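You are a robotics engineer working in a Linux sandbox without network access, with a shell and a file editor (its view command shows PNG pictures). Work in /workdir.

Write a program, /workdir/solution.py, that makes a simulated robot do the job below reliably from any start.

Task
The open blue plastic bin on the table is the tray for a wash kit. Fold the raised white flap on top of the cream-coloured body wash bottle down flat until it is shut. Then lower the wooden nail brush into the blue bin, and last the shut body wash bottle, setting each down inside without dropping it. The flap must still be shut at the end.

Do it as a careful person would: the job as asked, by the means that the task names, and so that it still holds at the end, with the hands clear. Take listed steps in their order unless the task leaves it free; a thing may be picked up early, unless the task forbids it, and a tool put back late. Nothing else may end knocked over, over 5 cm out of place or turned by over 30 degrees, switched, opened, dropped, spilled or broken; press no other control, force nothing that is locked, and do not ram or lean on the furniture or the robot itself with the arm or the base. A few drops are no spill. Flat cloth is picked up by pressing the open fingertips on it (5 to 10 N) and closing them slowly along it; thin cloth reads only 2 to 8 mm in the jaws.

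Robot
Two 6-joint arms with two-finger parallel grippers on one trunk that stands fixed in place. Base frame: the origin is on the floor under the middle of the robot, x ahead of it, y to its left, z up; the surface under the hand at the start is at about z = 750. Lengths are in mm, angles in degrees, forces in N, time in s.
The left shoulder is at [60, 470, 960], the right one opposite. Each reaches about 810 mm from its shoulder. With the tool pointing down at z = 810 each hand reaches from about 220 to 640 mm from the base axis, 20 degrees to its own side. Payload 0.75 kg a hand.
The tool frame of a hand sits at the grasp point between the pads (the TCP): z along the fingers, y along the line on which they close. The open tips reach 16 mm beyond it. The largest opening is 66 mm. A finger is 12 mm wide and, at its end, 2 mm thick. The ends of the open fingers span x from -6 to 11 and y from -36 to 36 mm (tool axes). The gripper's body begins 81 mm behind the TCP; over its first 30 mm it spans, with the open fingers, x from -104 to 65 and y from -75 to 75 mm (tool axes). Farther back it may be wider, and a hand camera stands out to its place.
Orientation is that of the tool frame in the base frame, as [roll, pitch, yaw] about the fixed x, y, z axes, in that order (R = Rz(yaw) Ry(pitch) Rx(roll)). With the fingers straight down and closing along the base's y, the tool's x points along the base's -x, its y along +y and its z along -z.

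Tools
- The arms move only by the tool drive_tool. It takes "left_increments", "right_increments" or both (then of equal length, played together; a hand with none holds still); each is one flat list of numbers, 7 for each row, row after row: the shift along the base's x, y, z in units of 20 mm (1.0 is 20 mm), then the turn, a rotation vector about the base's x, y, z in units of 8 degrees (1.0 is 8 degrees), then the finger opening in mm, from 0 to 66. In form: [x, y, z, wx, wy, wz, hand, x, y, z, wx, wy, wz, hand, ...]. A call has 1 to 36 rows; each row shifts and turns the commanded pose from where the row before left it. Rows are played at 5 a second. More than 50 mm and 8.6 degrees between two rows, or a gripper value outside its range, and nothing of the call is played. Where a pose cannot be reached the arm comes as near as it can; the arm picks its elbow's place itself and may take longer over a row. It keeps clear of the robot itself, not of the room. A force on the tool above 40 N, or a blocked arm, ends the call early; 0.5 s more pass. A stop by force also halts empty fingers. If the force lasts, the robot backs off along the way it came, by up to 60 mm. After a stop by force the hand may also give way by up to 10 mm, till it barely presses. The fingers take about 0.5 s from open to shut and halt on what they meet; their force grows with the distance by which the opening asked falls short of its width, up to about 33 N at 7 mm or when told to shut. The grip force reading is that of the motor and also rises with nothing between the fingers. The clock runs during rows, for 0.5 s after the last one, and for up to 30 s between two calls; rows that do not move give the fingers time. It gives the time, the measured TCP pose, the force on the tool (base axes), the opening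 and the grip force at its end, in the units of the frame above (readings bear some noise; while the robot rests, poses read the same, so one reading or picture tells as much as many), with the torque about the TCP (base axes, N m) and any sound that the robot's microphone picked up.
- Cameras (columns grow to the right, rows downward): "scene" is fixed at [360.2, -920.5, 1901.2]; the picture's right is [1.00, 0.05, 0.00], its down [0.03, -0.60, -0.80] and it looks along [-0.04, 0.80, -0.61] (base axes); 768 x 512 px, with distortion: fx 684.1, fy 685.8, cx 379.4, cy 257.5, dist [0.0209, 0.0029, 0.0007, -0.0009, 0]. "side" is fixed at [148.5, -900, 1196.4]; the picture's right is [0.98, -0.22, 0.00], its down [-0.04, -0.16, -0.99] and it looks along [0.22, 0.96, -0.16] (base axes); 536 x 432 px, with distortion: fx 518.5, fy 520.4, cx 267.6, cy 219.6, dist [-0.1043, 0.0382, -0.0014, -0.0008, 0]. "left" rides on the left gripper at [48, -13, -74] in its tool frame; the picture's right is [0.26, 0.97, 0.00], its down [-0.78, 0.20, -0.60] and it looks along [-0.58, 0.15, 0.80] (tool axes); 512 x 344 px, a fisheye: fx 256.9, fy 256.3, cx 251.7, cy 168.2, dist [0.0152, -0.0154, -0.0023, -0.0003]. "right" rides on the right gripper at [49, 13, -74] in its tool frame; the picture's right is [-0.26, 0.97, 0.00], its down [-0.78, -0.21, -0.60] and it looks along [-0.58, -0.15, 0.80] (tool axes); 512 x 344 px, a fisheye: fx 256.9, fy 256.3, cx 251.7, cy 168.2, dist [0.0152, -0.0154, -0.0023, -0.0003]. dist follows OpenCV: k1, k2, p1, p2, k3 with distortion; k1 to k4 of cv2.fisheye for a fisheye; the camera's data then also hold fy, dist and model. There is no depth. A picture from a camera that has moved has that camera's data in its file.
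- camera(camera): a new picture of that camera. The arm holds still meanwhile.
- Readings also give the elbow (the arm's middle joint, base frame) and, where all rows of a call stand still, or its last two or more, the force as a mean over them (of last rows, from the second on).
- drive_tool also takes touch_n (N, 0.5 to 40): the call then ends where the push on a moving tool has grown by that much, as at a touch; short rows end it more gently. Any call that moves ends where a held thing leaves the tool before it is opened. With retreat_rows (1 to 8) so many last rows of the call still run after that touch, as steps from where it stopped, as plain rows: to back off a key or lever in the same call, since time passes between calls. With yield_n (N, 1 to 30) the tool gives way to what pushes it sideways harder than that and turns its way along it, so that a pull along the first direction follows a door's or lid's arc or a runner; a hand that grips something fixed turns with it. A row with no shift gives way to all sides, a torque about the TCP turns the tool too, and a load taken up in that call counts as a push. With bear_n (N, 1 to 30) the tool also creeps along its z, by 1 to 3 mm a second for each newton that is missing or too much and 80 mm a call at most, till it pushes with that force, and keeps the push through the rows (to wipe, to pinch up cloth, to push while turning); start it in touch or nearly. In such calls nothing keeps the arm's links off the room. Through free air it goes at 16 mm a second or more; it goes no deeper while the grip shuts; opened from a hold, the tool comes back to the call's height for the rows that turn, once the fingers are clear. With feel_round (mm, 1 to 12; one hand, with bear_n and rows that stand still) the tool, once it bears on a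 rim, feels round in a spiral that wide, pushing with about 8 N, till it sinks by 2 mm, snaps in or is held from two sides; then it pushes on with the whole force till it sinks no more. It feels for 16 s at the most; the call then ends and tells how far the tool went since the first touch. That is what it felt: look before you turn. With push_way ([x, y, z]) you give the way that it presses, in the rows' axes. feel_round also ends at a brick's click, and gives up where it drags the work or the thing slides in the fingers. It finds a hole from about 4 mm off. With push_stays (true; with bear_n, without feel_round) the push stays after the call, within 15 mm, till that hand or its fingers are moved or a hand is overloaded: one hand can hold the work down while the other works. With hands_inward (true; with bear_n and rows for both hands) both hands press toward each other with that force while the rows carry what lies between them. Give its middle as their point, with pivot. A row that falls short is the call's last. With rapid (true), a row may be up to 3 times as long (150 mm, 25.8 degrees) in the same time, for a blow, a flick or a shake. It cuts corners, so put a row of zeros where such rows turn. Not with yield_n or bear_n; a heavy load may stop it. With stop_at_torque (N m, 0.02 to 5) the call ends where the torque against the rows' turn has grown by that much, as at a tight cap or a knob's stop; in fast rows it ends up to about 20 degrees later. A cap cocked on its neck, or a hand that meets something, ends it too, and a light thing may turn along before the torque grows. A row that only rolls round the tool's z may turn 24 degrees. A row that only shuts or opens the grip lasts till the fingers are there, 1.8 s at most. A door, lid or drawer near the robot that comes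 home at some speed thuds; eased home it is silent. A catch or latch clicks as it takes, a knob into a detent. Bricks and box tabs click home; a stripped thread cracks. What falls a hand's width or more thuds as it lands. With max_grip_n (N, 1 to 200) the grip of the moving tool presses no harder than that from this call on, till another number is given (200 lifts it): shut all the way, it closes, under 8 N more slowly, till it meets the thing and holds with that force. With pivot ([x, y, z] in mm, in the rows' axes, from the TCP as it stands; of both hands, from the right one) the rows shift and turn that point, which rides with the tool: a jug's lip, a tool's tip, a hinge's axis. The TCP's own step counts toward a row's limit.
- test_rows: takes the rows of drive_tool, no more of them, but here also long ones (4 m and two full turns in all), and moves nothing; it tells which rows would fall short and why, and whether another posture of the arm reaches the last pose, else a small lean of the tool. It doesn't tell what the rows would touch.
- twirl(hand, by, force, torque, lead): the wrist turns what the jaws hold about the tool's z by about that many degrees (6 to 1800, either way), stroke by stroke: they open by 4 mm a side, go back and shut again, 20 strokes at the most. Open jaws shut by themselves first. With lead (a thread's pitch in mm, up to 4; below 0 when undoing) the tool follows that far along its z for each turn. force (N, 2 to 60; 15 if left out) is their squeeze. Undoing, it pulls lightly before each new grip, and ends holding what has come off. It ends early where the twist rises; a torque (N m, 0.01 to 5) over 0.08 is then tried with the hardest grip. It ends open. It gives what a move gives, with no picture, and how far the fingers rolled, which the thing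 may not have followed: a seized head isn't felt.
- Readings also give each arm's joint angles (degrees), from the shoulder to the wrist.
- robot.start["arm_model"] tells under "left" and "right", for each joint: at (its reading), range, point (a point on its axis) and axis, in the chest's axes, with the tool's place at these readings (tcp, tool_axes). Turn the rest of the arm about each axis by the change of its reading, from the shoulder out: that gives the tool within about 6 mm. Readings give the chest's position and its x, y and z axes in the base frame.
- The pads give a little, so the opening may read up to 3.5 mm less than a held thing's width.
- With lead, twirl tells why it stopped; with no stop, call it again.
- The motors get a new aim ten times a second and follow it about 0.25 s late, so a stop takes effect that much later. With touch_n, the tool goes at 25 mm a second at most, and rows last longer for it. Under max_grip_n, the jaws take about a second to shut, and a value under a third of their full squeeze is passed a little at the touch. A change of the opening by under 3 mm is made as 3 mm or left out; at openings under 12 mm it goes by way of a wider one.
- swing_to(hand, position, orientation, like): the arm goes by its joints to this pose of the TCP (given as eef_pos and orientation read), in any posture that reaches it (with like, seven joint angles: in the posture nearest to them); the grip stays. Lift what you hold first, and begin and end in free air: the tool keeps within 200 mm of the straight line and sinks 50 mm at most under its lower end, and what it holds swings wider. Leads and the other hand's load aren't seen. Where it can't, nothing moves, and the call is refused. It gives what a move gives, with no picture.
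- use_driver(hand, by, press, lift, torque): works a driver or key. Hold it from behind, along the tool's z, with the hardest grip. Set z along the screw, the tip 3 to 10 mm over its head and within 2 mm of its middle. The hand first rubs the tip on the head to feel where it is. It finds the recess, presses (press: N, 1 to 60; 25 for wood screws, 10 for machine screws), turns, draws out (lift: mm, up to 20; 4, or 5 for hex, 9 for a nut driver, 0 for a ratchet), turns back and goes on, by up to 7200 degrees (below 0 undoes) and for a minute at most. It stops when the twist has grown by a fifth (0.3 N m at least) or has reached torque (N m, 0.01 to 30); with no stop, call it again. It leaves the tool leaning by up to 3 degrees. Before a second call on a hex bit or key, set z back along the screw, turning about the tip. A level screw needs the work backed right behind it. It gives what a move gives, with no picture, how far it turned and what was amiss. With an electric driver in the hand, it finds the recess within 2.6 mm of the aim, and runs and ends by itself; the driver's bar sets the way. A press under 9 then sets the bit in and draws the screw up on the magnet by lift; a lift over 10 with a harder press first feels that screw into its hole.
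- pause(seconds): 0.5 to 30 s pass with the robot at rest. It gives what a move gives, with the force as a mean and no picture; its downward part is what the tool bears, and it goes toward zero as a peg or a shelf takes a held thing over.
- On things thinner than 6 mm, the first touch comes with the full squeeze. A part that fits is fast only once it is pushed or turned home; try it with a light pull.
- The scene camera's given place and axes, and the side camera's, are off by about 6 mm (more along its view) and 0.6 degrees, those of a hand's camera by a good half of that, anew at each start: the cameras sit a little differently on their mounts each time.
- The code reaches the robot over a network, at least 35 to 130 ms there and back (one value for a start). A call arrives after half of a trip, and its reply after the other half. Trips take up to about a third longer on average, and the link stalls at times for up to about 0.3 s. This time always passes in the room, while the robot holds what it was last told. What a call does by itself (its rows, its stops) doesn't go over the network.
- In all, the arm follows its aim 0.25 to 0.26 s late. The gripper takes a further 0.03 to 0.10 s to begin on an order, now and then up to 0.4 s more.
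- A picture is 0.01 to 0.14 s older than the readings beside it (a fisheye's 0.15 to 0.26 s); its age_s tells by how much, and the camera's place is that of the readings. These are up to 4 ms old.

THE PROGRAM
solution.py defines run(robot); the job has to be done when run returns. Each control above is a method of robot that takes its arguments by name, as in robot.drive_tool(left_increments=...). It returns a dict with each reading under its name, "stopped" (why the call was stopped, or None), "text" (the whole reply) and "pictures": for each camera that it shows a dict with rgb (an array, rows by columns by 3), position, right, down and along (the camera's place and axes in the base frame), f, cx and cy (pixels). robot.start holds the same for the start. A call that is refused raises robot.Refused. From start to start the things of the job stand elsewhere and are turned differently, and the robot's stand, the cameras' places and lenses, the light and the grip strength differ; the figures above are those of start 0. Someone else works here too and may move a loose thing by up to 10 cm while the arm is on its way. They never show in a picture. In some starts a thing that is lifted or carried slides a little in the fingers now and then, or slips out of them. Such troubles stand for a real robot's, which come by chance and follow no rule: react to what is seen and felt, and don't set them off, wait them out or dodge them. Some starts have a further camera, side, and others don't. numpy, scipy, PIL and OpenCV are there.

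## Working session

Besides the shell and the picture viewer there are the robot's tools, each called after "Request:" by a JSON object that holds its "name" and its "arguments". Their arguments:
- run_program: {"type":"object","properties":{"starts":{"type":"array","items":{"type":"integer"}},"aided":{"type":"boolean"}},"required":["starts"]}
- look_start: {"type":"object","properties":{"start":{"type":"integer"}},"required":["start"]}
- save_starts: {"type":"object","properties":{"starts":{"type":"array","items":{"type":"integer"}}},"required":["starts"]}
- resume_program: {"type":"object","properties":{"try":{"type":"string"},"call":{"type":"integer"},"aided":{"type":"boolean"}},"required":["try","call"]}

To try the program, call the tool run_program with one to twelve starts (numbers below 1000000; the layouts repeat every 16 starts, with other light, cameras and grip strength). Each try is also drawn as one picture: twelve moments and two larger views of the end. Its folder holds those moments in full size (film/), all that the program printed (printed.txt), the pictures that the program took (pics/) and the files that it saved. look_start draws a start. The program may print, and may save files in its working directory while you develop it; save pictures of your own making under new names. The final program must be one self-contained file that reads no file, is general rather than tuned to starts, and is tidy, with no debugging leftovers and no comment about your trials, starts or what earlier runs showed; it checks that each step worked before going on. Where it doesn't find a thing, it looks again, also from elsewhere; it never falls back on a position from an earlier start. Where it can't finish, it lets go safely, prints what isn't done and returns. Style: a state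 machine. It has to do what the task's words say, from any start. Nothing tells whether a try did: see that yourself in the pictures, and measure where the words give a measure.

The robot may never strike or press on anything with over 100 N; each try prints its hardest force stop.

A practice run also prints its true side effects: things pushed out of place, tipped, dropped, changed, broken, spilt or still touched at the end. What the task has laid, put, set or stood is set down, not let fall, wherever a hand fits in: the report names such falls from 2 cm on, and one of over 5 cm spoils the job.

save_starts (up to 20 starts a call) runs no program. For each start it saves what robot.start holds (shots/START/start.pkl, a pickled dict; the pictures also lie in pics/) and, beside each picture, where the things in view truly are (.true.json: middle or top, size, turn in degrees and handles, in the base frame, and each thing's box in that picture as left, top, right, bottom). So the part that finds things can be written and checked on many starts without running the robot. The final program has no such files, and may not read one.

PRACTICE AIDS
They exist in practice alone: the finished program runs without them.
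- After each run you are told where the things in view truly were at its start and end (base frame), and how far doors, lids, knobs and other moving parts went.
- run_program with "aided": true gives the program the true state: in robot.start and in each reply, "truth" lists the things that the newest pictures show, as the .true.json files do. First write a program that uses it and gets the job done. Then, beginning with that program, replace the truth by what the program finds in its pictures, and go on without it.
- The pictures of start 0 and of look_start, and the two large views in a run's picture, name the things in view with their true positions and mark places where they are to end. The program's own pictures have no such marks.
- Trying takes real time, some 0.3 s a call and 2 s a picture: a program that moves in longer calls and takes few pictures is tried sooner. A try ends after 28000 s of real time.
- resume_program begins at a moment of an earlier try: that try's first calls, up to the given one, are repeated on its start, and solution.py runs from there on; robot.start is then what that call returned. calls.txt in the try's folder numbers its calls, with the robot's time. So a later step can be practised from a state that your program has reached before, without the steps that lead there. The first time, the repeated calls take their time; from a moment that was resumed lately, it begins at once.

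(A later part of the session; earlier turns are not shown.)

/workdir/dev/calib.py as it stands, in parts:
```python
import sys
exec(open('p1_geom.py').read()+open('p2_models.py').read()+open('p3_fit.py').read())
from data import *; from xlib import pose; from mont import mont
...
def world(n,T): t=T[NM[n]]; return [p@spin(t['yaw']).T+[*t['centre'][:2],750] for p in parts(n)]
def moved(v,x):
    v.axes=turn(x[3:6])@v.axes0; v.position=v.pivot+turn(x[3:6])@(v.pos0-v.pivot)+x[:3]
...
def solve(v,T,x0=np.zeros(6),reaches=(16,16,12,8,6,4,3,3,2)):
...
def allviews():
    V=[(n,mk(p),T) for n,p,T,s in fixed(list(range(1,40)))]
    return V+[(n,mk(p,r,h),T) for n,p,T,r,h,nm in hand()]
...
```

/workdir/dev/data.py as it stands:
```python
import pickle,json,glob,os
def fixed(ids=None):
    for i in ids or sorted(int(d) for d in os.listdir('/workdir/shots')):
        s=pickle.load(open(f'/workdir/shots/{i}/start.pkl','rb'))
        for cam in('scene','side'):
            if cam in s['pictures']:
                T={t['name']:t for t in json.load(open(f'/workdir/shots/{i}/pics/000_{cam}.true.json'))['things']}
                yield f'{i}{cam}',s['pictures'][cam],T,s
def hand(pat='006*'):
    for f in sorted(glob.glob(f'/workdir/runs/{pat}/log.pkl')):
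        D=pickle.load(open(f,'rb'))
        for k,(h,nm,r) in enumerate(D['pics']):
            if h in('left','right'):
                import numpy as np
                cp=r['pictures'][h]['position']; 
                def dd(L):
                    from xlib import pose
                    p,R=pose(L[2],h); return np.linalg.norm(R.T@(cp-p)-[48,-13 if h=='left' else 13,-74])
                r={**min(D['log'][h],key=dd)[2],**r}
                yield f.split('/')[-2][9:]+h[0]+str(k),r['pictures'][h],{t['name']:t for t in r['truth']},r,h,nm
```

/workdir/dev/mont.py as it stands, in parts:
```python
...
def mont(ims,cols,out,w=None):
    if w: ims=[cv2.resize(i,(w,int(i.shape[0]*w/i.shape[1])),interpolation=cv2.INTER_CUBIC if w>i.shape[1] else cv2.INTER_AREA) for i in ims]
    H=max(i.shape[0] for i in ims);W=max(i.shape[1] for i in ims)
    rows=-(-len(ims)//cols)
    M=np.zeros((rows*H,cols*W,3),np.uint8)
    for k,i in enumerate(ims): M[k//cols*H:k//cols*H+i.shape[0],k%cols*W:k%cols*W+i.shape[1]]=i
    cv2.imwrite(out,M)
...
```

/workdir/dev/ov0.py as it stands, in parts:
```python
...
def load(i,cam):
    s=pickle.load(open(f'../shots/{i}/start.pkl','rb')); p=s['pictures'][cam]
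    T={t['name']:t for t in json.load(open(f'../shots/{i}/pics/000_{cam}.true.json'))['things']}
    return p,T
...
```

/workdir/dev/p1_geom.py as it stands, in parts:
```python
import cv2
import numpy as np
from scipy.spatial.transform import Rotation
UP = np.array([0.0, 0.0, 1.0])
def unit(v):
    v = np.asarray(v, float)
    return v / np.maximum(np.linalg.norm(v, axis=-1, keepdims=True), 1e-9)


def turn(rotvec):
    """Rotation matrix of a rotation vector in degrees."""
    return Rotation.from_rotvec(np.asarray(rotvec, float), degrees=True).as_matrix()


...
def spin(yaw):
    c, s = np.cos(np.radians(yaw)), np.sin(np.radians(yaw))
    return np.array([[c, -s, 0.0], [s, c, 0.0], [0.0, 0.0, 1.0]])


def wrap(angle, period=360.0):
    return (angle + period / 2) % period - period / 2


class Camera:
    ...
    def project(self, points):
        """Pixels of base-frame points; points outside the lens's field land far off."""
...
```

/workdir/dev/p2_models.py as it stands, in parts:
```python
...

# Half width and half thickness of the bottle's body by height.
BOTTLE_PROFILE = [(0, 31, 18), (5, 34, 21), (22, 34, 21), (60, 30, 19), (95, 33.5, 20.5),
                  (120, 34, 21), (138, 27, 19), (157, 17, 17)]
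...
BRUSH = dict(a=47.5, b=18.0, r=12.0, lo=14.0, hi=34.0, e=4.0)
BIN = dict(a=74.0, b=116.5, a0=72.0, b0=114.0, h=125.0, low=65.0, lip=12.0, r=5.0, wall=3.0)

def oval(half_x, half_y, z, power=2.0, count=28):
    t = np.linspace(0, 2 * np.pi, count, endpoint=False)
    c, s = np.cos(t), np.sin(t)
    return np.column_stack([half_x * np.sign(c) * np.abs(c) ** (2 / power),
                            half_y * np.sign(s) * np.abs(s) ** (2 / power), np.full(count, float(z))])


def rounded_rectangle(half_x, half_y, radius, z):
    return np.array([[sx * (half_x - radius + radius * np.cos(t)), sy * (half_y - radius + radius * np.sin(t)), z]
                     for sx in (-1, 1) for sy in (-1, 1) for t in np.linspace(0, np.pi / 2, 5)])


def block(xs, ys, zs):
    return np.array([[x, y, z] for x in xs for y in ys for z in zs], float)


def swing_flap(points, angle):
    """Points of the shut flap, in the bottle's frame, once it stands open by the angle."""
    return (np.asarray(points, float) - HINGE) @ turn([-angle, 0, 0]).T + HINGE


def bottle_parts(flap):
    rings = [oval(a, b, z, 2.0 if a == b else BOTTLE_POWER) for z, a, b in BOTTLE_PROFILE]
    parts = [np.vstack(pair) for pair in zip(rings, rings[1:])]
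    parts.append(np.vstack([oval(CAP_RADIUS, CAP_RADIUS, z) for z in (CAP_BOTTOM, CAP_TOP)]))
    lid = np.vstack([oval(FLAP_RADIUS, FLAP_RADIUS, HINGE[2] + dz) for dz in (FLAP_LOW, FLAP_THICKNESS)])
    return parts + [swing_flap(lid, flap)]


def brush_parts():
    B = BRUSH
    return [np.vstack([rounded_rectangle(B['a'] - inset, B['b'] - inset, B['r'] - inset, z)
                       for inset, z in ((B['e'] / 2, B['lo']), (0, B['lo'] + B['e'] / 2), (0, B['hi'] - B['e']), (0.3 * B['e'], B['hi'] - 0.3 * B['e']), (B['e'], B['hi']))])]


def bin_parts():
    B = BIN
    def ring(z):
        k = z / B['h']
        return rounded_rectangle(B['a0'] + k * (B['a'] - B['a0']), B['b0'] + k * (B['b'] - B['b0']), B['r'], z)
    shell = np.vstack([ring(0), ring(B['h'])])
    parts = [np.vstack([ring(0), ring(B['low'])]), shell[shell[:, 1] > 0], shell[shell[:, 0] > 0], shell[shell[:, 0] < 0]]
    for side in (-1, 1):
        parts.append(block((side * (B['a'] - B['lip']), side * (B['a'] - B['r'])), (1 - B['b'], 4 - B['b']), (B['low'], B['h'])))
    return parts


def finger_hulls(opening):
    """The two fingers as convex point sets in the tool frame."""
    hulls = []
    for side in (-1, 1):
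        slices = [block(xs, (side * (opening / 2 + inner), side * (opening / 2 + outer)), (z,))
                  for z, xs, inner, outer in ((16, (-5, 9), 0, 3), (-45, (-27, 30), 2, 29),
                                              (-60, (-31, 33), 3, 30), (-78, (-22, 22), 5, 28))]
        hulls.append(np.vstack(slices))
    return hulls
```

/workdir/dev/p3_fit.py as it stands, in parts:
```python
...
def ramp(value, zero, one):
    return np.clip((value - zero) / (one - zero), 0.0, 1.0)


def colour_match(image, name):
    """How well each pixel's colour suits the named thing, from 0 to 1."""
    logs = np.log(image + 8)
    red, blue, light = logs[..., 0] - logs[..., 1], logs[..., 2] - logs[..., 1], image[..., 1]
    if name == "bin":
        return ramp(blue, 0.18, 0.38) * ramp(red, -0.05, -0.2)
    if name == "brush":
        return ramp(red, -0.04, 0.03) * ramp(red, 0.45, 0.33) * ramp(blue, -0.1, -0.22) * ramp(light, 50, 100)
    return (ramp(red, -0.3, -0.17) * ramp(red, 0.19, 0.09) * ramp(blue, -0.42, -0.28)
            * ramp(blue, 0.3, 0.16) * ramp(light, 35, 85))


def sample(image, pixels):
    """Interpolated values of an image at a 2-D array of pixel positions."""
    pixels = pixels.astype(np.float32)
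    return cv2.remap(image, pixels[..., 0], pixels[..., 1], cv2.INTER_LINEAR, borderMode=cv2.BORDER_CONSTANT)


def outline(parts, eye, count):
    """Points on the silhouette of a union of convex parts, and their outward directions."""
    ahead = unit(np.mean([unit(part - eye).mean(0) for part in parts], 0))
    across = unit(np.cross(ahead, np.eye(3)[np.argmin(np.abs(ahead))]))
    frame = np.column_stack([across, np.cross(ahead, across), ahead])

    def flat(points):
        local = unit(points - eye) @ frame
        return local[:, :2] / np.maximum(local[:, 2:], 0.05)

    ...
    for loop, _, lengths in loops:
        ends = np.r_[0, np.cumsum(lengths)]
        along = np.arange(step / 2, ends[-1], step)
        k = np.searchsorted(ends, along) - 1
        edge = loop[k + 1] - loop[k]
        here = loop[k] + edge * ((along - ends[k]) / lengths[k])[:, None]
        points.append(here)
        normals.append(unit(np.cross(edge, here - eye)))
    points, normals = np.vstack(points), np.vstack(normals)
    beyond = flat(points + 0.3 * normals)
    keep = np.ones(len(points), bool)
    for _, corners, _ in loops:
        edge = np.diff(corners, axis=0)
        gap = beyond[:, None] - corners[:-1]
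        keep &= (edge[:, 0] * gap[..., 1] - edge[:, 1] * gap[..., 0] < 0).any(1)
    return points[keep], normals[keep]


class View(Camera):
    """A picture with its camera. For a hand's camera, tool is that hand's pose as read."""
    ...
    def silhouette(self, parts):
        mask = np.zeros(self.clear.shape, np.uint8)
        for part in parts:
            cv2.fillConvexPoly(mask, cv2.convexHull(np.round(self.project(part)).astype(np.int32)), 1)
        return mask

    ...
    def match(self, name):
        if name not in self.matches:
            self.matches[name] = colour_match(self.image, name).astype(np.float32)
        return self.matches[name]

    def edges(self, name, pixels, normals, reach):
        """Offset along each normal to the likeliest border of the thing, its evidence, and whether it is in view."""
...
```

View /workdir/pics/m.png

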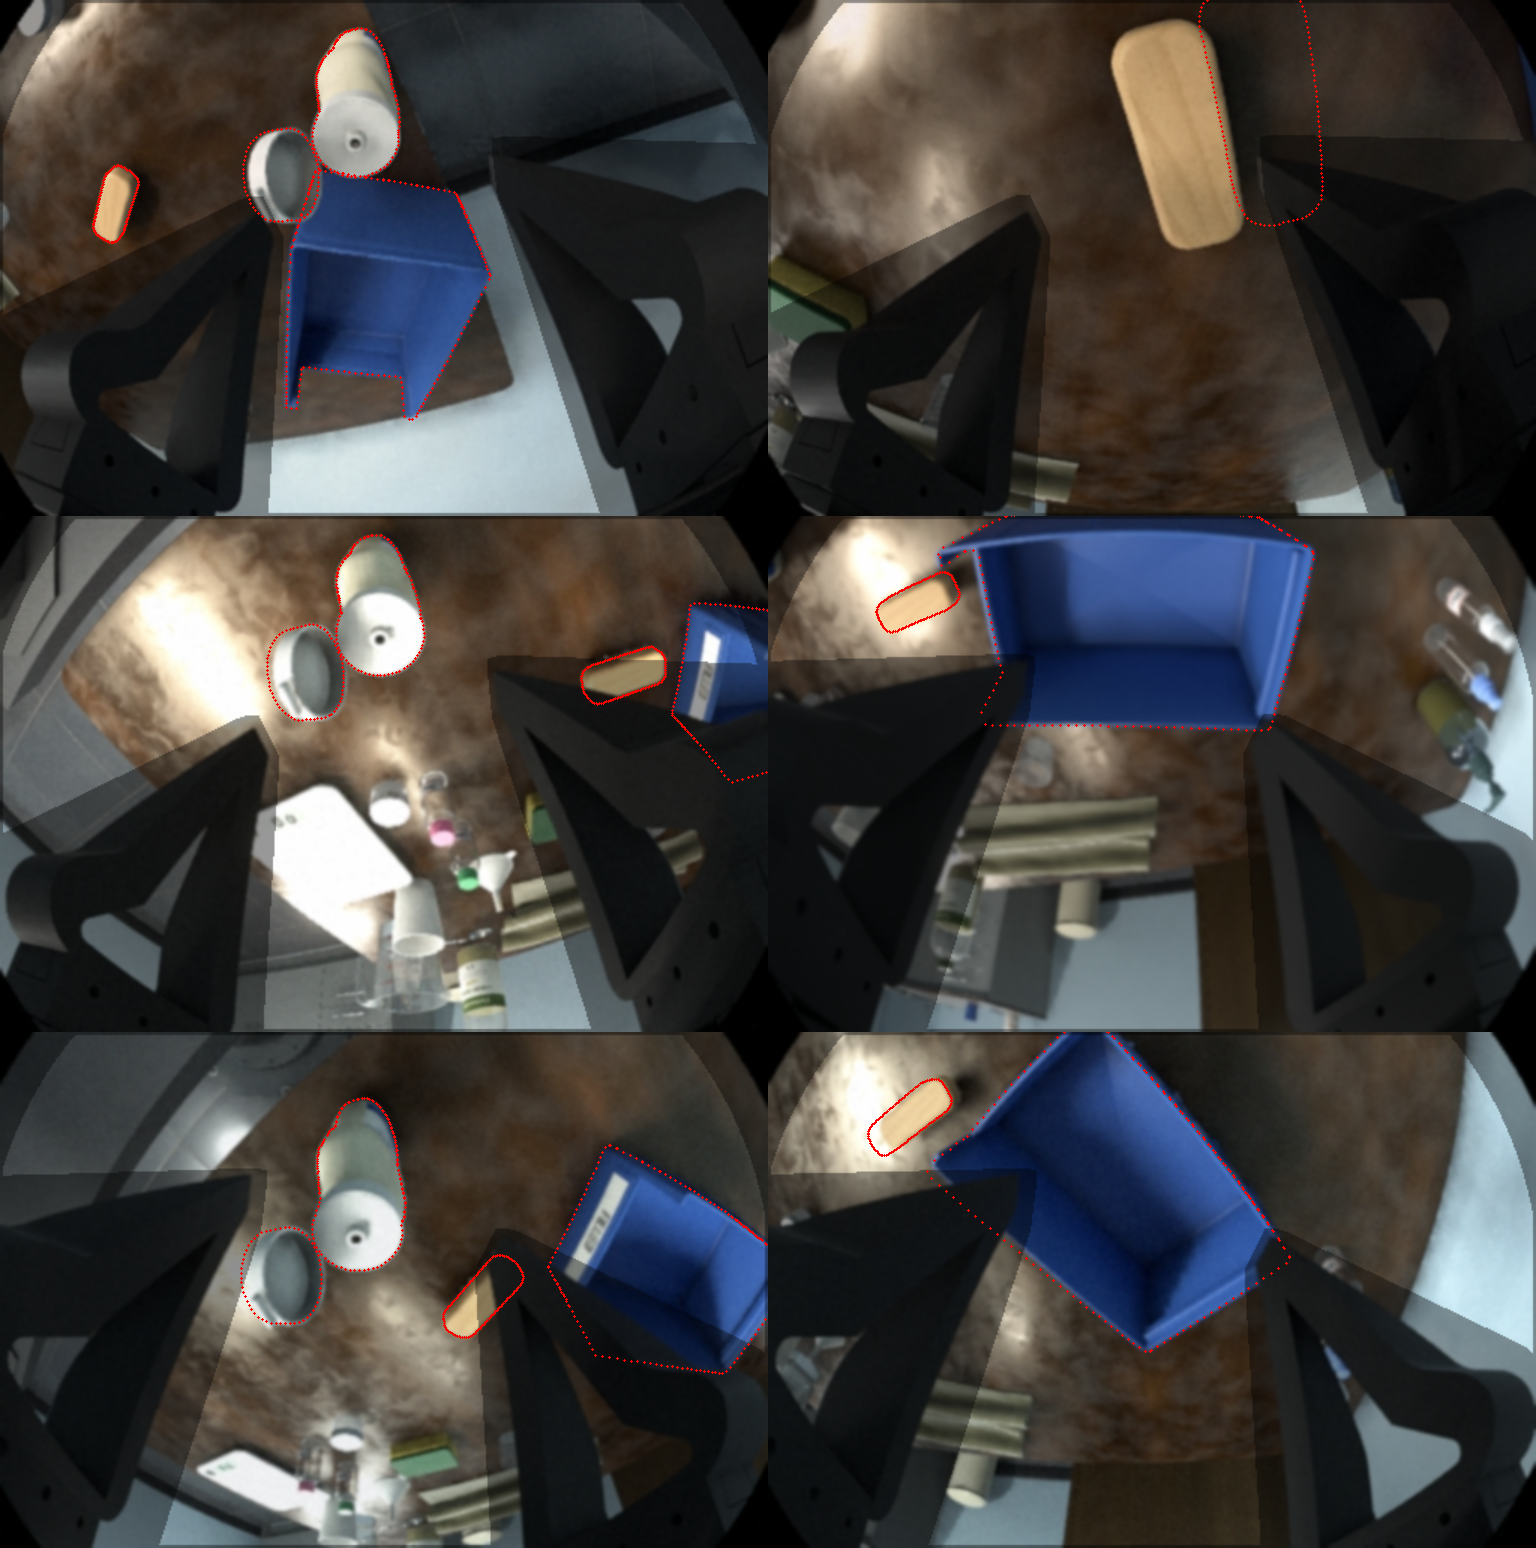

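```bash
cd /workdir/dev; cat > calib2.py <<'EOF'
exec(open('calib.py').read().split("if __name__")[0])
from scipy.spatial import cKDTree
X=pickle.load(open('X.pkl','rb'))
V=[(n,v,T) for n,v,T in allviews() if n!='12r7']
G=globals(); BOTTLE_PROFILE[:]=[list(map(float,r)) for r in BOTTLE_PROFILE]
PS=[]
for i,r in enumerate(BOTTLE_PROFILE):
    for j in(1,2): PS.append(('bottle',r,j,1.5))
    if 0<i<7: PS.append(('bottle',r,0,4))
for k in('BOTTLE_POWER',): PS.append(('bottle',G,k,.3))
for k in('CAP_RADIUS','FLAP_RADIUS','FLAP_LOW','FLAP_THICKNESS','CAP_BOTTOM'): PS.append(('bottle',G,k,1.5))
for k in('a','b','r','lo','e'): PS.append(('brush',BRUSH,k,2))
for k in('a','b','a0','b0','low','lip','r'): PS.append(('bin',BIN,k,2))
p0=np.array([o[k] for _,o,k,_ in PS]); sg=np.array([s for *_,s in PS])
def res(v,T,name,E):
    P,N=outline(world(name,T),v.position,400); q=v.project(P); n=unit(v.project(P+N*.5)-q)
    i=cKDTree(q).query(E)[1]; return ((E-q[i])*n[i]).sum(1)
for it in range(3):
    cur=np.array([o[k] for _,o,k,_ in PS]); H=np.diag(1/sg**2)*10; g=-(cur-p0)/sg**2*10; tot=[]
    for n,v,T in V:
        x,s,(q,nn,off,w,P,K)=solve(v,T,X[n],(3,2)); X[n]=x; E=q+nn*off[:,None]; tot.append(s)
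        W=w/(1+(off/1.0)**2)**2; Jc=[]
        for j in range(6):
            d=np.zeros(6);d[j]=.01; moved(v,x+d); Jc.append(((v.project(P)-q)*nn).sum(1)/.01)
        moved(v,x); Jc=np.array(Jc).T; Js=np.zeros((len(q),len(PS)))
        for name in set(K):
            m=K==name; r0=res(v,T,name,E[m])
            for j,(nm,o,k,s_) in enumerate(PS):
                if nm!=name: continue
                h=s_*.3; o[k]+=h; Js[m,j]=np.clip(-(res(v,T,name,E[m])-r0)/h,-3,3); o[k]-=h
        sig=np.array([8,8,8,4,4,4.]) if v.tool is not None else np.array([6,6,6,.6,.6,.6])
        A=Jc.T@(Jc*W[:,None])+np.diag(1/sig**2); B=Jc.T@(Js*W[:,None]); Ai=np.linalg.inv(A)
        H+=Js.T@(Js*W[:,None])-B.T@Ai@B; g+=Js.T@(W*off)-B.T@Ai@(Jc.T@(W*off)-x/sig**2)
    d=np.linalg.solve(H,g)
    for (nm,o,k,s_),dd in zip(PS,d): o[k]+=dd
    print(np.mean(tot))
print(np.array(BOTTLE_PROFILE).round(1).tolist()); print({k:round(G[k],2) for k in('BOTTLE_POWER','CAP_RADIUS','FLAP_RADIUS','FLAP_LOW','FLAP_THICKNESS','CAP_BOTTOM')}); print({k:round(float(v),1) for k,v in BRUSH.items()},{k:round(float(v),1) for k,v in BIN.items()})
EOF
time python3 calib2.py
```

```text
0.6429898772886393
0.6626633101465568
0.6682263970493866
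[[0.0, 31.1, 18.1], [4.0, 33.9, 20.9], [23.7, 34.6, 21.3], [62.9, 30.8, 19.8], [94.9, 34.1, 21.5], [120.0, 33.8, 21.0], [135.3, 26.6, 18.5], [157.0, 16.2, 17.0]]
{'BOTTLE_POWER': np.float64(2.59), 'CAP_RADIUS': np.float64(19.21), 'FLAP_RADIUS': np.float64(19.42), 'FLAP_LOW': np.float64(-1.07), 'FLAP_THICKNESS': np.float64(8.42), 'CAP_BOTTOM': np.float64(157.41)}
{'a': 47.1, 'b': 17.7, 'r': 12.1, 'lo': 13.6, 'hi': 34.0, 'e': 4.4} {'a': 74.4, 'b': 117.2, 'a0': 70.8, 'b0': 113.5, 'h': 125.0, 'low': 66.1, 'lip': 11.7, 'r': 3.1, 'wall': 3.0}
real	1m17.926s
user	1m16.263s
sys	0m1.074s
```

```bash
cd /workdir/dev; cp p2_models.py old_p2.py; cp p3_fit.py old_p3.py; python3 - <<'EOF'
s=open('p2_models.py').read()
a=s.index('# Half width'); b=s.index('def oval')
s=s[:a]+'''# Height, half width and half thickness of the bottle's body. The hinge lies on its +y side.
BOTTLE_PROFILE = [(0, 31, 18), (4, 34, 21), (24, 34.5, 21.3), (63, 30.8, 19.8), (95, 34, 21.4),
                  (120, 33.8, 21), (135, 26.7, 18.5), (157, 16.5, 16.5)]
CAP_RADIUS, CAP_BOTTOM, CAP_TOP, FLAP_TOP = 19.2, 157.0, 175.0, 185.5
HINGE = np.array([0.0, 19.0, 177.0])
BRUSH_HALF_LENGTH, BRUSH_HALF_WIDTH, WOOD_BOTTOM, BRUSH_HEIGHT = 47.2, 17.8, 14.0, 34.0
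# The bin's length runs along its y; the cut-out end is at -y.
BIN_HALF_WIDTH, BIN_HALF_LENGTH, BIN_HEIGHT, BIN_LOW_END, BIN_LIP, BIN_FLOOR = 74.4, 117.2, 125.0, 66.0, 12.0, 4.0


'''+s[b:]
a=s.index('def bottle_parts'); b=s.index('def finger_hulls')
s=s[:a]+'''def bottle_parts(flap):
    """Convex pieces of the bottle; the flap is the last one."""
    rings = [oval(a, b, z, 2.0 if a == b else 2.6) for z, a, b in BOTTLE_PROFILE]
    parts = [np.vstack(pair) for pair in zip(rings, rings[1:])]
    parts.append(np.vstack([oval(CAP_RADIUS, CAP_RADIUS, z) for z in (CAP_BOTTOM, CAP_TOP)]))
    lid = np.vstack([oval(CAP_RADIUS, CAP_RADIUS, z) for z in (CAP_TOP + 1, FLAP_TOP)])
    return parts + [swing_flap(lid, flap)]


def brush_parts():
    """The brush's wooden block; its dark bristles hardly show."""
    levels = ((2, WOOD_BOTTOM), (0, WOOD_BOTTOM + 2), (0, BRUSH_HEIGHT - 4.4), (1.3, BRUSH_HEIGHT - 1.3),
              (4.4, BRUSH_HEIGHT))
    return [np.vstack([rounded_rectangle(BRUSH_HALF_LENGTH - inset, BRUSH_HALF_WIDTH - inset, 12 - inset, z)
                       for inset, z in levels])]


def bin_parts():
    """Convex pieces whose union has the bin's silhouette."""
    def ring(z):
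        taper = 3.6 * (1 - z / BIN_HEIGHT)
        return rounded_rectangle(BIN_HALF_WIDTH - taper, BIN_HALF_LENGTH - taper, 3, z)

    shell = np.vstack([ring(0), ring(BIN_HEIGHT)])
    walls = [shell[shell[:, 1] > 0], shell[shell[:, 0] > 0], shell[shell[:, 0] < 0]]
    lips = [block((side * (BIN_HALF_WIDTH - BIN_LIP), side * (BIN_HALF_WIDTH - 3)),
                  (1 - BIN_HALF_LENGTH, 4 - BIN_HALF_LENGTH), (BIN_LOW_END, BIN_HEIGHT)) for side in (-1, 1)]
    return [np.vstack([ring(0), ring(BIN_LOW_END)])] + walls + lips


RIGID_PARTS = {"brush": brush_parts(), "bin": bin_parts()}

# How a thing may rest: the turn from its own frame, and then the shift that lays it on its support.
RESTS = {
    "upright": (np.eye(3), np.zeros(3)),
    "lying": (turn([90, 0, 0]), np.array([0.0, 80.0, 21.3])),
    "on its back": (turn([180, 0, 0]), np.array([0.0, 0.0, BRUSH_HEIGHT])),
    "on its side": (turn([90, 0, 0]), np.array([0.0, (WOOD_BOTTOM + BRUSH_HEIGHT) / 2, BRUSH_HALF_WIDTH])),
}


@dataclass
class Thing:
    """A thing resting at foot, the point of its support under its middle."""
    name: str
    foot: np.ndarray
    yaw: float = 0.0
    rest: str = "upright"
    flap: float = 0.0

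    def to_base(self, points):
        """Points given in the thing's own frame, in the base frame."""
        rotation, shift = RESTS[self.rest]
        return (np.asarray(points, float) @ rotation.T + shift) @ spin(self.yaw).T + self.foot

    def to_own(self, points):
        rotation, shift = RESTS[self.rest]
        return ((np.asarray(points, float) - self.foot) @ spin(self.yaw) - shift) @ rotation

    def parts(self):
        own = bottle_parts(self.flap) if self.name == "bottle" else RIGID_PARTS[self.name]
        return [self.to_base(part) for part in own]


'''+s[b:]
s=s.replace("for z, xs, inner, outer in ((16, (-5, 9), 0, 3), (-45, (-27, 30), 2, 29),\n                                              (-60, (-31, 33), 3, 30), (-78, (-22, 22), 5, 28))]",
"for z, xs, inner, outer in ((16, (-4, 8), 0, 3), (-45, (-24, 27), 3, 27),\n                                              (-60, (-29, 31), 5, 28), (-78, (-22, 22), 7, 28))]")
open('p2_models.py','w').write(s)
s=open('p1_geom.py').read()
s=s.replace("import cv2\n","from dataclasses import dataclass, replace\n\nimport cv2\n",1)
open('p1_geom.py','w').write(s)
s=open('p3_fit.py').read()
s=s.replace('''and their outward directions."""''','''their outward directions and parts."""''')
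s=s.replace('''    points, normals = np.vstack(points), np.vstack(normals)
''','''    owners = np.repeat(np.arange(len(parts)), [len(p) for p in points])
    points, normals = np.vstack(points), np.vstack(normals)
''').replace("return points[keep], normals[keep]","return points[keep], normals[keep], owners[keep]")
s+='''

@dataclass
class Fit:
    """A thing as found in one view. The camera truly is turned by lean about its pivot and higher by rise."""
    thing: Thing
    lean: np.ndarray
    rise: float = 0.0
    score: float = 0.0
    shown: float = 0.0


def as_read(view, fit, points):
    """True points, moved to where the camera's given pose has to look for them."""
    return (points - view.pivot - fit.rise * UP) @ turn(fit.lean) + view.pivot


def trace(view, fit, reach):
    """The thing's expected outline in the view, with the borders found beside it."""
    parts = [as_read(view, fit, part) for part in fit.thing.parts()]
    points, outward, owners = outline(parts, view.position, 150)
    pixels = view.project(points)
    normals = unit(view.project(points + 0.5 * outward) - pixels)
    return (points, pixels, normals, owners == len(parts) - 1) + view.edges(fit.thing.name, pixels, normals, reach)


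def refine(view, fit, reaches, lean_spread):
    """Draw the outline onto the picture's borders by moving the thing and correcting the camera."""
    first_lean, first_flap = fit.lean, fit.thing.flap
    flap_spread = 12.0 if fit.thing.name == "bottle" and fit.thing.rest == "upright" else 0.01
    # Unknowns: x, y, yaw, flap, the camera's lean about x and y, its rise, and glare that widens the outline.
    stiffness = 1 / np.array([100, 100, 60, flap_spread, lean_spread, lean_spread, 4.0, 0.3]) ** 2
    glare, degree = 0.0, np.pi / 180
    for reach in reaches:
        thing = fit.thing
        points, pixels, normals, on_flap, offsets, evidence, _ = trace(view, fit, reach)
        x_axis, y_axis = np.eye(3)[:2]
        motions = [x_axis, y_axis, degree * np.cross(UP, points - as_read(view, fit, thing.foot)),
                   degree * on_flap[:, None] * np.cross(points - as_read(view, fit, thing.to_base(HINGE)),
                                                        spin(thing.yaw)[:, 0]),
                   degree * np.cross(points - view.pivot, x_axis), degree * np.cross(points - view.pivot, y_axis), -UP]
        slopes = [((view.project(points + 0.1 * motion) - pixels) * normals).sum(1) * 10 for motion in motions]
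        jacobian = np.column_stack(slopes + [np.ones(len(points))])
        strain = np.array([0, 0, 0, thing.flap - first_flap, *(fit.lean - first_lean)[:2], fit.rise, glare])
        change = np.zeros(8)
        for _ in range(4):
            misfit = (offsets - glare - jacobian @ change) / (0.4 * reach)
            weighted = jacobian.T * (evidence / (1 + misfit ** 2) ** 2 / (1 + (reach / 3) ** 2))
            change = np.linalg.solve(weighted @ jacobian + np.diag(stiffness),
                                     weighted @ (offsets - glare) - stiffness * strain)
        glare += change[7]
        moved = replace(thing, foot=thing.foot + [*change[:2], 0], yaw=wrap(thing.yaw + change[2]),
                        flap=float(np.clip(thing.flap + change[3], 0, 150)))
        fit = Fit(moved, fit.lean + [*change[4:6], 0], fit.rise + change[6])
    points, pixels, _, _, offsets, evidence, seen = trace(view, fit, 3)
    fit.shown = float(seen.mean())
    agreement = (evidence * np.exp(-0.4 * (offsets - glare) ** 2)).sum() / max(seen.sum(), 0.5 * len(seen))
    inside = view.silhouette([as_read(view, fit, part) for part in fit.thing.parts()]) * view.clear > 0
    fit.score = float(agreement * ramp(view.match(fit.thing.name)[inside].mean(), 0.2, 0.7)) if inside.any() else 0.0
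    return fit


def likely_places(view, model, lean, middle, half_size, count):
    """Places in a square round middle where the model would cover pixels of its colour, and little more."""
    cell, margin = 4.0, 40
    probes = []
    for part in replace(model, foot=np.zeros(3), yaw=0.0).parts():
        centre = part.mean(0)
        spokes = (part - centre)[::max(1, len(part) // 8) | 1]
        probes += [np.column_stack([centre + spokes * 0.85, np.ones(len(spokes))]),
                   np.column_stack([centre + spokes * 0.4, np.ones(len(spokes))]),
                   np.column_stack([centre + spokes + 12 * unit(spokes * [1, 1, 0]), -np.ones(len(spokes))])]
    probes = np.vstack(probes)
    levels = np.round(probes[:, 2] / 8).astype(int)
    size = int(2 * half_size / cell)
    axis = (np.arange(size + 2 * margin) - margin) * cell - half_size
    grid = np.stack(np.meshgrid(middle[0] + axis, middle[1] + axis, [model.foot[2]], indexing="ij"), -1)[:, :, 0]
    support = (view.match(model.name) - 0.3) * view.clear
    maps = {level: sample(support, view.project(as_read(view, Fit(model, lean), grid + 8 * level * UP)))
            for level in set(levels)}
    yaws = np.arange(0, 180 if model.name == "brush" else 360, 15)
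    scores = np.zeros((len(yaws), size, size), np.float32)
    for score, yaw in zip(scores, yaws):
        cells = np.round((probes[:, :3] @ spin(yaw).T)[:, :2] / cell).astype(int) + margin
        for (i, j), level, sign in zip(cells, levels, probes[:, 3]):
            score += sign * maps[level][i:i + size, j:j + size]
    best, places = scores.max(0), []
    floor = max(0.35 * best.max(), 0.05 * len(probes))
    while len(places) < count and best.max() > floor:
        i, j = np.unravel_index(np.argmax(best), best.shape)
        best[max(i - 9, 0):i + 10, max(j - 9, 0):j + 10] = 0
        places.append(replace(model, foot=grid[i + margin, j + margin], yaw=float(yaws[np.argmax(scores[:, i, j])])))
    return places


def find(view, models, middle, half_size, lean=np.zeros(3), lean_spread=3.0):
    """The best fit of any of the models in a square round middle, or None."""
    if view.tool is None:
        lean_spread, rough = 0.3, (6, 5, 4, 3)
    else:
        rough = (12, 10, 7, 5, 4)
    fits = []
    for model in models:
        turns = {"brush": (0,), "bin": (0, 180), "bottle": (0, 60, 120, 180, 240, 300)}[model.name]
        for place in likely_places(view, model, lean, middle, half_size, 4 if half_size > 200 else 2):
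            for extra in turns if model.rest == "upright" else (0,):
                start = Fit(replace(place, yaw=place.yaw + extra), lean)
                fits.append((refine(view, start, rough, lean_spread), model.flap))
    fits.sort(key=lambda entry: -entry[0].score)
    polished = [refine(view, replace(fit, thing=replace(fit.thing, flap=flap), lean=lean if view.tool is None else fit.lean), (5, 4, 3, 3, 2, 2), lean_spread) for fit, flap in fits[:3]]
    return max(polished, key=lambda fit: fit.score, default=None)
'''
open('p3_fit.py','w').write(s)
EOF
cat > lib.py <<'EOF'
import glob as _g
exec(''.join(open(f).read() for f in sorted(_g.glob('/workdir/dev/p[1-5]_*.py'))))
from data import *; from xlib import pose; from mont import mont
np.set_printoptions(suppress=True,precision=1,linewidth=200)
NM={'bin':'bottle bin','brush':'nail brush','bottle':'body wash bottle'}
def draw(v,fits,s=1.0):
    im=cv2.resize((v.image[...,::-1]*(0.6+0.4*v.clear[...,None])).astype(np.uint8),None,fx=s,fy=s)
    for f in fits:
        if f:
            for a in trace(v,f,3)[1]: cv2.circle(im,tuple(int(c) for c in (a+.5)*s),0 if s<1.4 else 1,(0,0,255),-1)
    return im
EOF
cat > t1.py <<'EOF'
from lib import *
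import time,sys
from multiprocessing import Pool
def one(a):
    n,p,T,s=a; v=View(p); o=[]
    for name in NM:
        t0=time.time(); m=Thing(name,np.array([0,0,750.]),flap=110 if name=='bottle' else 0)
        f=find(v,[m],[450,0],700); t=T[NM[name]]
        o.append((n,name,*( [*(f.thing.foot[:2]-t['centre'][:2]),wrap(f.thing.yaw-t['yaw'],180 if name=='brush' else 360),f.score,f.shown,f.thing.flap] if f else [999,999,0,0,0,0]),time.time()-t0))
    return o
if __name__=='__main__':
    cv2.setNumThreads(1)
    R=[x for o in Pool(2).map(one,list(fixed())) for x in o]
    for name in NM:
        A=np.array([r[2:] for r in R if r[1]==name]); ok=(np.hypot(A[:,0],A[:,1])<35)&(abs(A[:,2])<20)
        print(name,ok.sum(),len(A),'sd',A[ok,:3].std(0),'max',abs(A[ok,:3]).max(0),'score*100',np.percentile(A[ok,3],[0,5,20,50,100])*100,'t',A[:,-1].mean())
        for r,k in zip([r for r in R if r[1]==name],ok):
            if not k: print('   ',r[0],np.array(r[2:5]),round(r[5],2),round(r[6],2),round(r[7]))
EOF
export OMP_NUM_THREADS=1 OPENBLAS_NUM_THREADS=1; time python3 t1.py
```

```text
bin 108 120 sd [7.7 8.1 0.7] max [23.6 24.6  3.2] score*100 [19.4 43.8 57.9 64.  75.4] t 0.9184516112009684
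    0scene [-40.2  64.4  90.6] 0.33 1.0 0
    13side [ -8.3   2.  179.1] 0.63 1.0 0
    23scene [  12.9   22.6 -179.3] 0.39 1.0 0
    37scene [ -1.2  -3.2 180. ] 0.54 1.0 0
    38side [46.9 -4.4 35.7] 0.39 1.0 0
    39scene [  13.2  -11.4 -179.8] 0.37 1.0 0
    45side [-13.9  -5.6 178.6] 0.65 1.0 0
    49scene [ 52.2 -55.8 -64.6] 0.25 1.0 0
    53scene [-12.8  -1.9 179.9] 0.68 1.0 0
    54side [189.3  16.5 164.9] 0.19 1.0 0
    57side [26.8 20.7 63.4] 0.35 1.0 0
    59side [  37.2   60.8 -166.7] 0.33 1.0 0
brush 111 120 sd [ 9.4 10.   1.3] max [28.7 30.6 10.4] score*100 [15.5 49.2 66.2 74.7 87.3] t 0.1645293156305949
    14side [ 53.  -23.7   0.1] 0.29 1.0 0
    18scene [158.   91.6 -85.3] 0.23 1.0 0
    31side [-0.3 38.   0.4] 0.76 1.0 0
    37scene [-307.8    9.9   86.2] 0.41 1.0 0
    39scene [ 536.3 -296.8  -68.8] 0.24 1.0 0
    46side [ 53.7 -25.9  -0.8] 0.32 1.0 0
    49scene [28.2 11.9 25.9] 0.33 1.0 0
    50scene [  1.5 -39.2   3.8] 0.57 1.0 0
    53side [42.1 -4.8  0.9] 0.23 1.0 0
bottle 89 120 sd [8.7 9.1 1.4] max [28.9 32.6  4.5] score*100 [55.8 60.3 67.3 75.  85.8] t 1.9121815403302511
    2scene [448.8 161.7 106. ] 0.21 1.0 116
    3scene [  -3.1   -5.  -178. ] 0.77 1.0 111
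    5side [-102.7 -473.   -84.2] 0.34 1.0 110
    6side [885.3 474.9   5.6] 0.32 1.0 106
    9side [ 586.2  109.6 -162.2] 0.22 1.0 110
    12scene [  85.  -500.5   47. ] 0.31 1.0 108
    14side [ 862.3 -636.  -116. ] 0.36 1.0 109
    16scene [  -4.7    3.4 -177.9] 0.77 1.0 109
    18scene [-24.4 -36.9 156.9] 0.41 1.0 105
    21side [858.9 503.  -29.6] 0.35 1.0 111
    22side [-74.3 407.2  29. ] 0.34 1.0 112
    23scene [ 330.4 -508.9   44.8] 0.41 1.0 107
    27side [  14.8   87.6 -116.7] 0.36 1.0 120
    28side [-197.8  100.3   81.4] 0.2 0.86 109
    29side [ 37.6 141.4 -48.1] 0.33 1.0 109
    32side [  3.   14.2 179.9] 0.63 1.0 106
    34scene [563.6 183.  -86.5] 0.29 0.94 102
    37scene [ -88.9  462.8 -141.3] 0.19 1.0 110
    39scene [ -23.5 -662.9   21.9] 0.29 0.86 110
    39side [-119.1   26.7  122.9] 0.39 1.0 113
    46side [833.9 507.3 -83. ] 0.37 1.0 110
    47side [-72.5 -21.7 120. ] 0.36 1.0 115
    48scene [ 16.2 -17.7 179.9] 0.75 1.0 111
    49scene [   1.  -291.7   61. ] 0.4 1.0 106
    50scene [-21.4 -73.6 157.8] 0.39 1.0 97
    53scene [ -19.     6.5 -179.6] 0.78 1.0 109
    53side [-195.  -334.1  -77.8] 0.38 1.0 109
    54side [ 910.   478.7 -138.6] 0.48 1.0 116
    55side [-74.3 -14.4 167. ] 0.45 1.0 107
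    57side [ 843.6  148.1 -140.4] 0.44 1.0 112
    59side [-69.  107.2 -66.6] 0.32 1.0 112
real	3m1.109s
user	5m54.269s
sys	0m1.432s
```

```bash
cd /workdir/dev; python3 - <<'EOF'
s=open('p3_fit.py').read()
a=s.index('def likely_places')
s=s[:a]+'''def likely_places(view, model, lean, middle, half_size, count):
    """Places in a square round middle where the model would cover pixels of its colour, and little more."""
    cell, margin = 4.0, 40
    inner, outer = [], []
    for part in replace(model, foot=np.zeros(3), yaw=0.0).parts():
        centre = part.mean(0)
        spokes = (part - centre)[::max(1, len(part) // (8 if model.name == "bottle" else 24)) | 1]
        inner += [centre + spokes * 0.85, centre + spokes * 0.4]
        outer += [centre + spokes + gap * unit(spokes * [1, 1, 0]) for gap in (12, 30)]
    probes = np.vstack(inner + outer)
    weights = np.repeat([1.0, -0.5 if model.name == "bin" else -0.85], len(probes) // 2) * 2 / len(probes)
    levels = np.round(probes[:, 2] / 8).astype(int)
    size = int(2 * half_size / cell)
    axis = (np.arange(size + 2 * margin) - margin) * cell - half_size
    grid = np.stack(np.meshgrid(middle[0] + axis, middle[1] + axis, [model.foot[2]], indexing="ij"), -1)[:, :, 0]
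    support = view.match(model.name) * view.clear
    maps = {level: sample(support, view.project(as_read(view, Fit(model, lean), grid + 8 * level * UP)))
            for level in set(levels)}
    yaws = np.arange(0, 180 if model.name == "brush" else 360, 15)
    scores = np.zeros((len(yaws), size, size), np.float32)
    for score, yaw in zip(scores, yaws):
        cells = np.round((probes @ spin(yaw).T)[:, :2] / cell).astype(int) + margin
        for (i, j), level, weight in zip(cells, levels, weights.tolist()):
            score += weight * maps[level][i:i + size, j:j + size]
    grid = grid[margin:-margin, margin:-margin]
    best, places = scores.max(0) * in_work_area(grid), []
    floor = max(0.3 * best.max(), 0.05)
    while len(places) < count and best.max() > floor:
        i, j = np.unravel_index(np.argmax(best), best.shape)
        best[max(i - 10, 0):i + 11, max(j - 10, 0):j + 11] = 0
        places.append(replace(model, foot=grid[i, j], yaw=float(yaws[np.argmax(scores[:, i, j])])))
    return places


def in_work_area(points):
    """Whether points lie in front of the robot and about within an arm's reach."""
    return (points[..., 0] > 120) & (np.hypot(points[..., 0] - 60, np.abs(points[..., 1]) - 470) < 900)


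def find(view, models, middle, half_size, lean=np.zeros(3)):
    """The best fit of any of the models in a square round middle, or None."""
    rough = (7, 6, 4, 3) if view.tool is None else (14, 10, 7, 5, 4)
    fits = [refine(view, Fit(place, lean), rough, lean, model.flap) for model in models
            for place in likely_places(view, model, lean, middle, half_size, 10 if half_size > 200 else 3)]
    fits.sort(key=lambda fit: -fit.score)
    for fit in fits[:2]:
        thing = fit.thing
        if thing.rest == "upright" and thing.name != "brush":
            flap = min((model.flap for model in models), key=lambda angle: abs(angle - thing.flap))
            for extra in range(0, 360, 45 if thing.name == "bottle" else 30):
                turned = replace(thing, yaw=thing.yaw + extra, flap=flap)
                fits.append(refine(view, Fit(turned, lean), (2 * rough[0],) + rough, lean, flap))
    fits.sort(key=lambda fit: -fit.score)
    polished = [refine(view, fit, (5, 4, 3, 3, 2, 2), lean, fit.thing.flap) for fit in fits[:4]]
    return max(polished, key=lambda fit: fit.score, default=None)
'''
s=s.replace("def refine(view, fit, reaches, lean_spread):","def refine(view, fit, reaches, usual_lean, usual_flap):")
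s=s.replace("    first_lean, first_flap = fit.lean, fit.thing.flap\n","    lean_spread = 0.3 if view.tool is None else 2.0\n").replace("first_lean","usual_lean").replace("first_flap","usual_flap")
s=s.replace('''    return (ramp(red, -0.3, -0.17) * ramp(red, 0.19, 0.09) * ramp(blue, -0.42, -0.28)
            * ramp(blue, 0.3, 0.16) * ramp(light, 35, 85))''','''    white = ramp(red, -0.3, -0.17) * ramp(red, 0.19, 0.09) * ramp(blue, -0.42, -0.28) * ramp(blue, 0.3, 0.16)
    cream = ramp(blue - red, 0.16, 0.02)
    return white * (0.5 + 0.5 * cream) * ramp(light, 35, 85)''')
s=s.replace("ramp(view.match(fit.thing.name)[inside].mean(), 0.2, 0.7)","ramp(view.match(fit.thing.name)[inside].mean(), 0.15, 0.55)")
open('p3_fit.py','w').write(s)
s=open('t1.py').read()
s=s.replace("180 if name=='brush' else 360","360 if name=='bin' else 180").replace("<35","<45")
s=s.replace("    for name in NM:\n        A=","    bad=[]\n    for name in NM:\n        A=").replace("round(r[7]))","round(r[7])); bad.append(r[:2])")
s+='''    ims=[]
    F={n:(p,T) for n,p,T,s in fixed()}
    for n,name in bad:
        p,T=F[n]; l,t,r,b=T[NM[name]].get('box',[0,0,100,100]); H=max(b-t,r-l)*1.6+20; cx,cy=(l+r)/2,(t+b)/2; s=200/H
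        im=cv2.warpAffine(p['rgb'][...,::-1],np.array([[s,0,100-s*cx],[0,s,100-s*cy]]),(200,200),flags=cv2.INTER_CUBIC); cv2.putText(im,n+' '+name,(2,12),0,.45,(0,255,0)); ims.append(im)
    mont(ims,7,'../pics/m.png')
'''
open('t1.py','w').write(s)
EOF
export OMP_NUM_THREADS=1 OPENBLAS_NUM_THREADS=1; time python3 t1.py
```

```text
multiprocessing.pool.RemoteTraceback: 
"""
Traceback (most recent call last):
  File "/workdir/dev/t1.py", line 8, in one
    f=find(v,[m],[450,0],700); t=T[NM[name]]
  File "<string>", line 418, in find
  File "<string>", line 398, in likely_places
ValueError: operands could not be broadcast together with shapes (350,350) (350,0) (350,350) 
"""

The above exception was the direct cause of the following exception:

Traceback (most recent call last):
  File "/workdir/dev/t1.py", line 13, in <module>
    R=[x for o in Pool(2).map(one,list(fixed())) for x in o]
                  ~~~~~~~~~~~^^^^^^^^^^^^^^^^^^^
ValueError: operands could not be broadcast together with shapes (350,350) (350,0) (350,350) 

real	0m2.366s
user	0m2.952s
sys	0m0.693s
```

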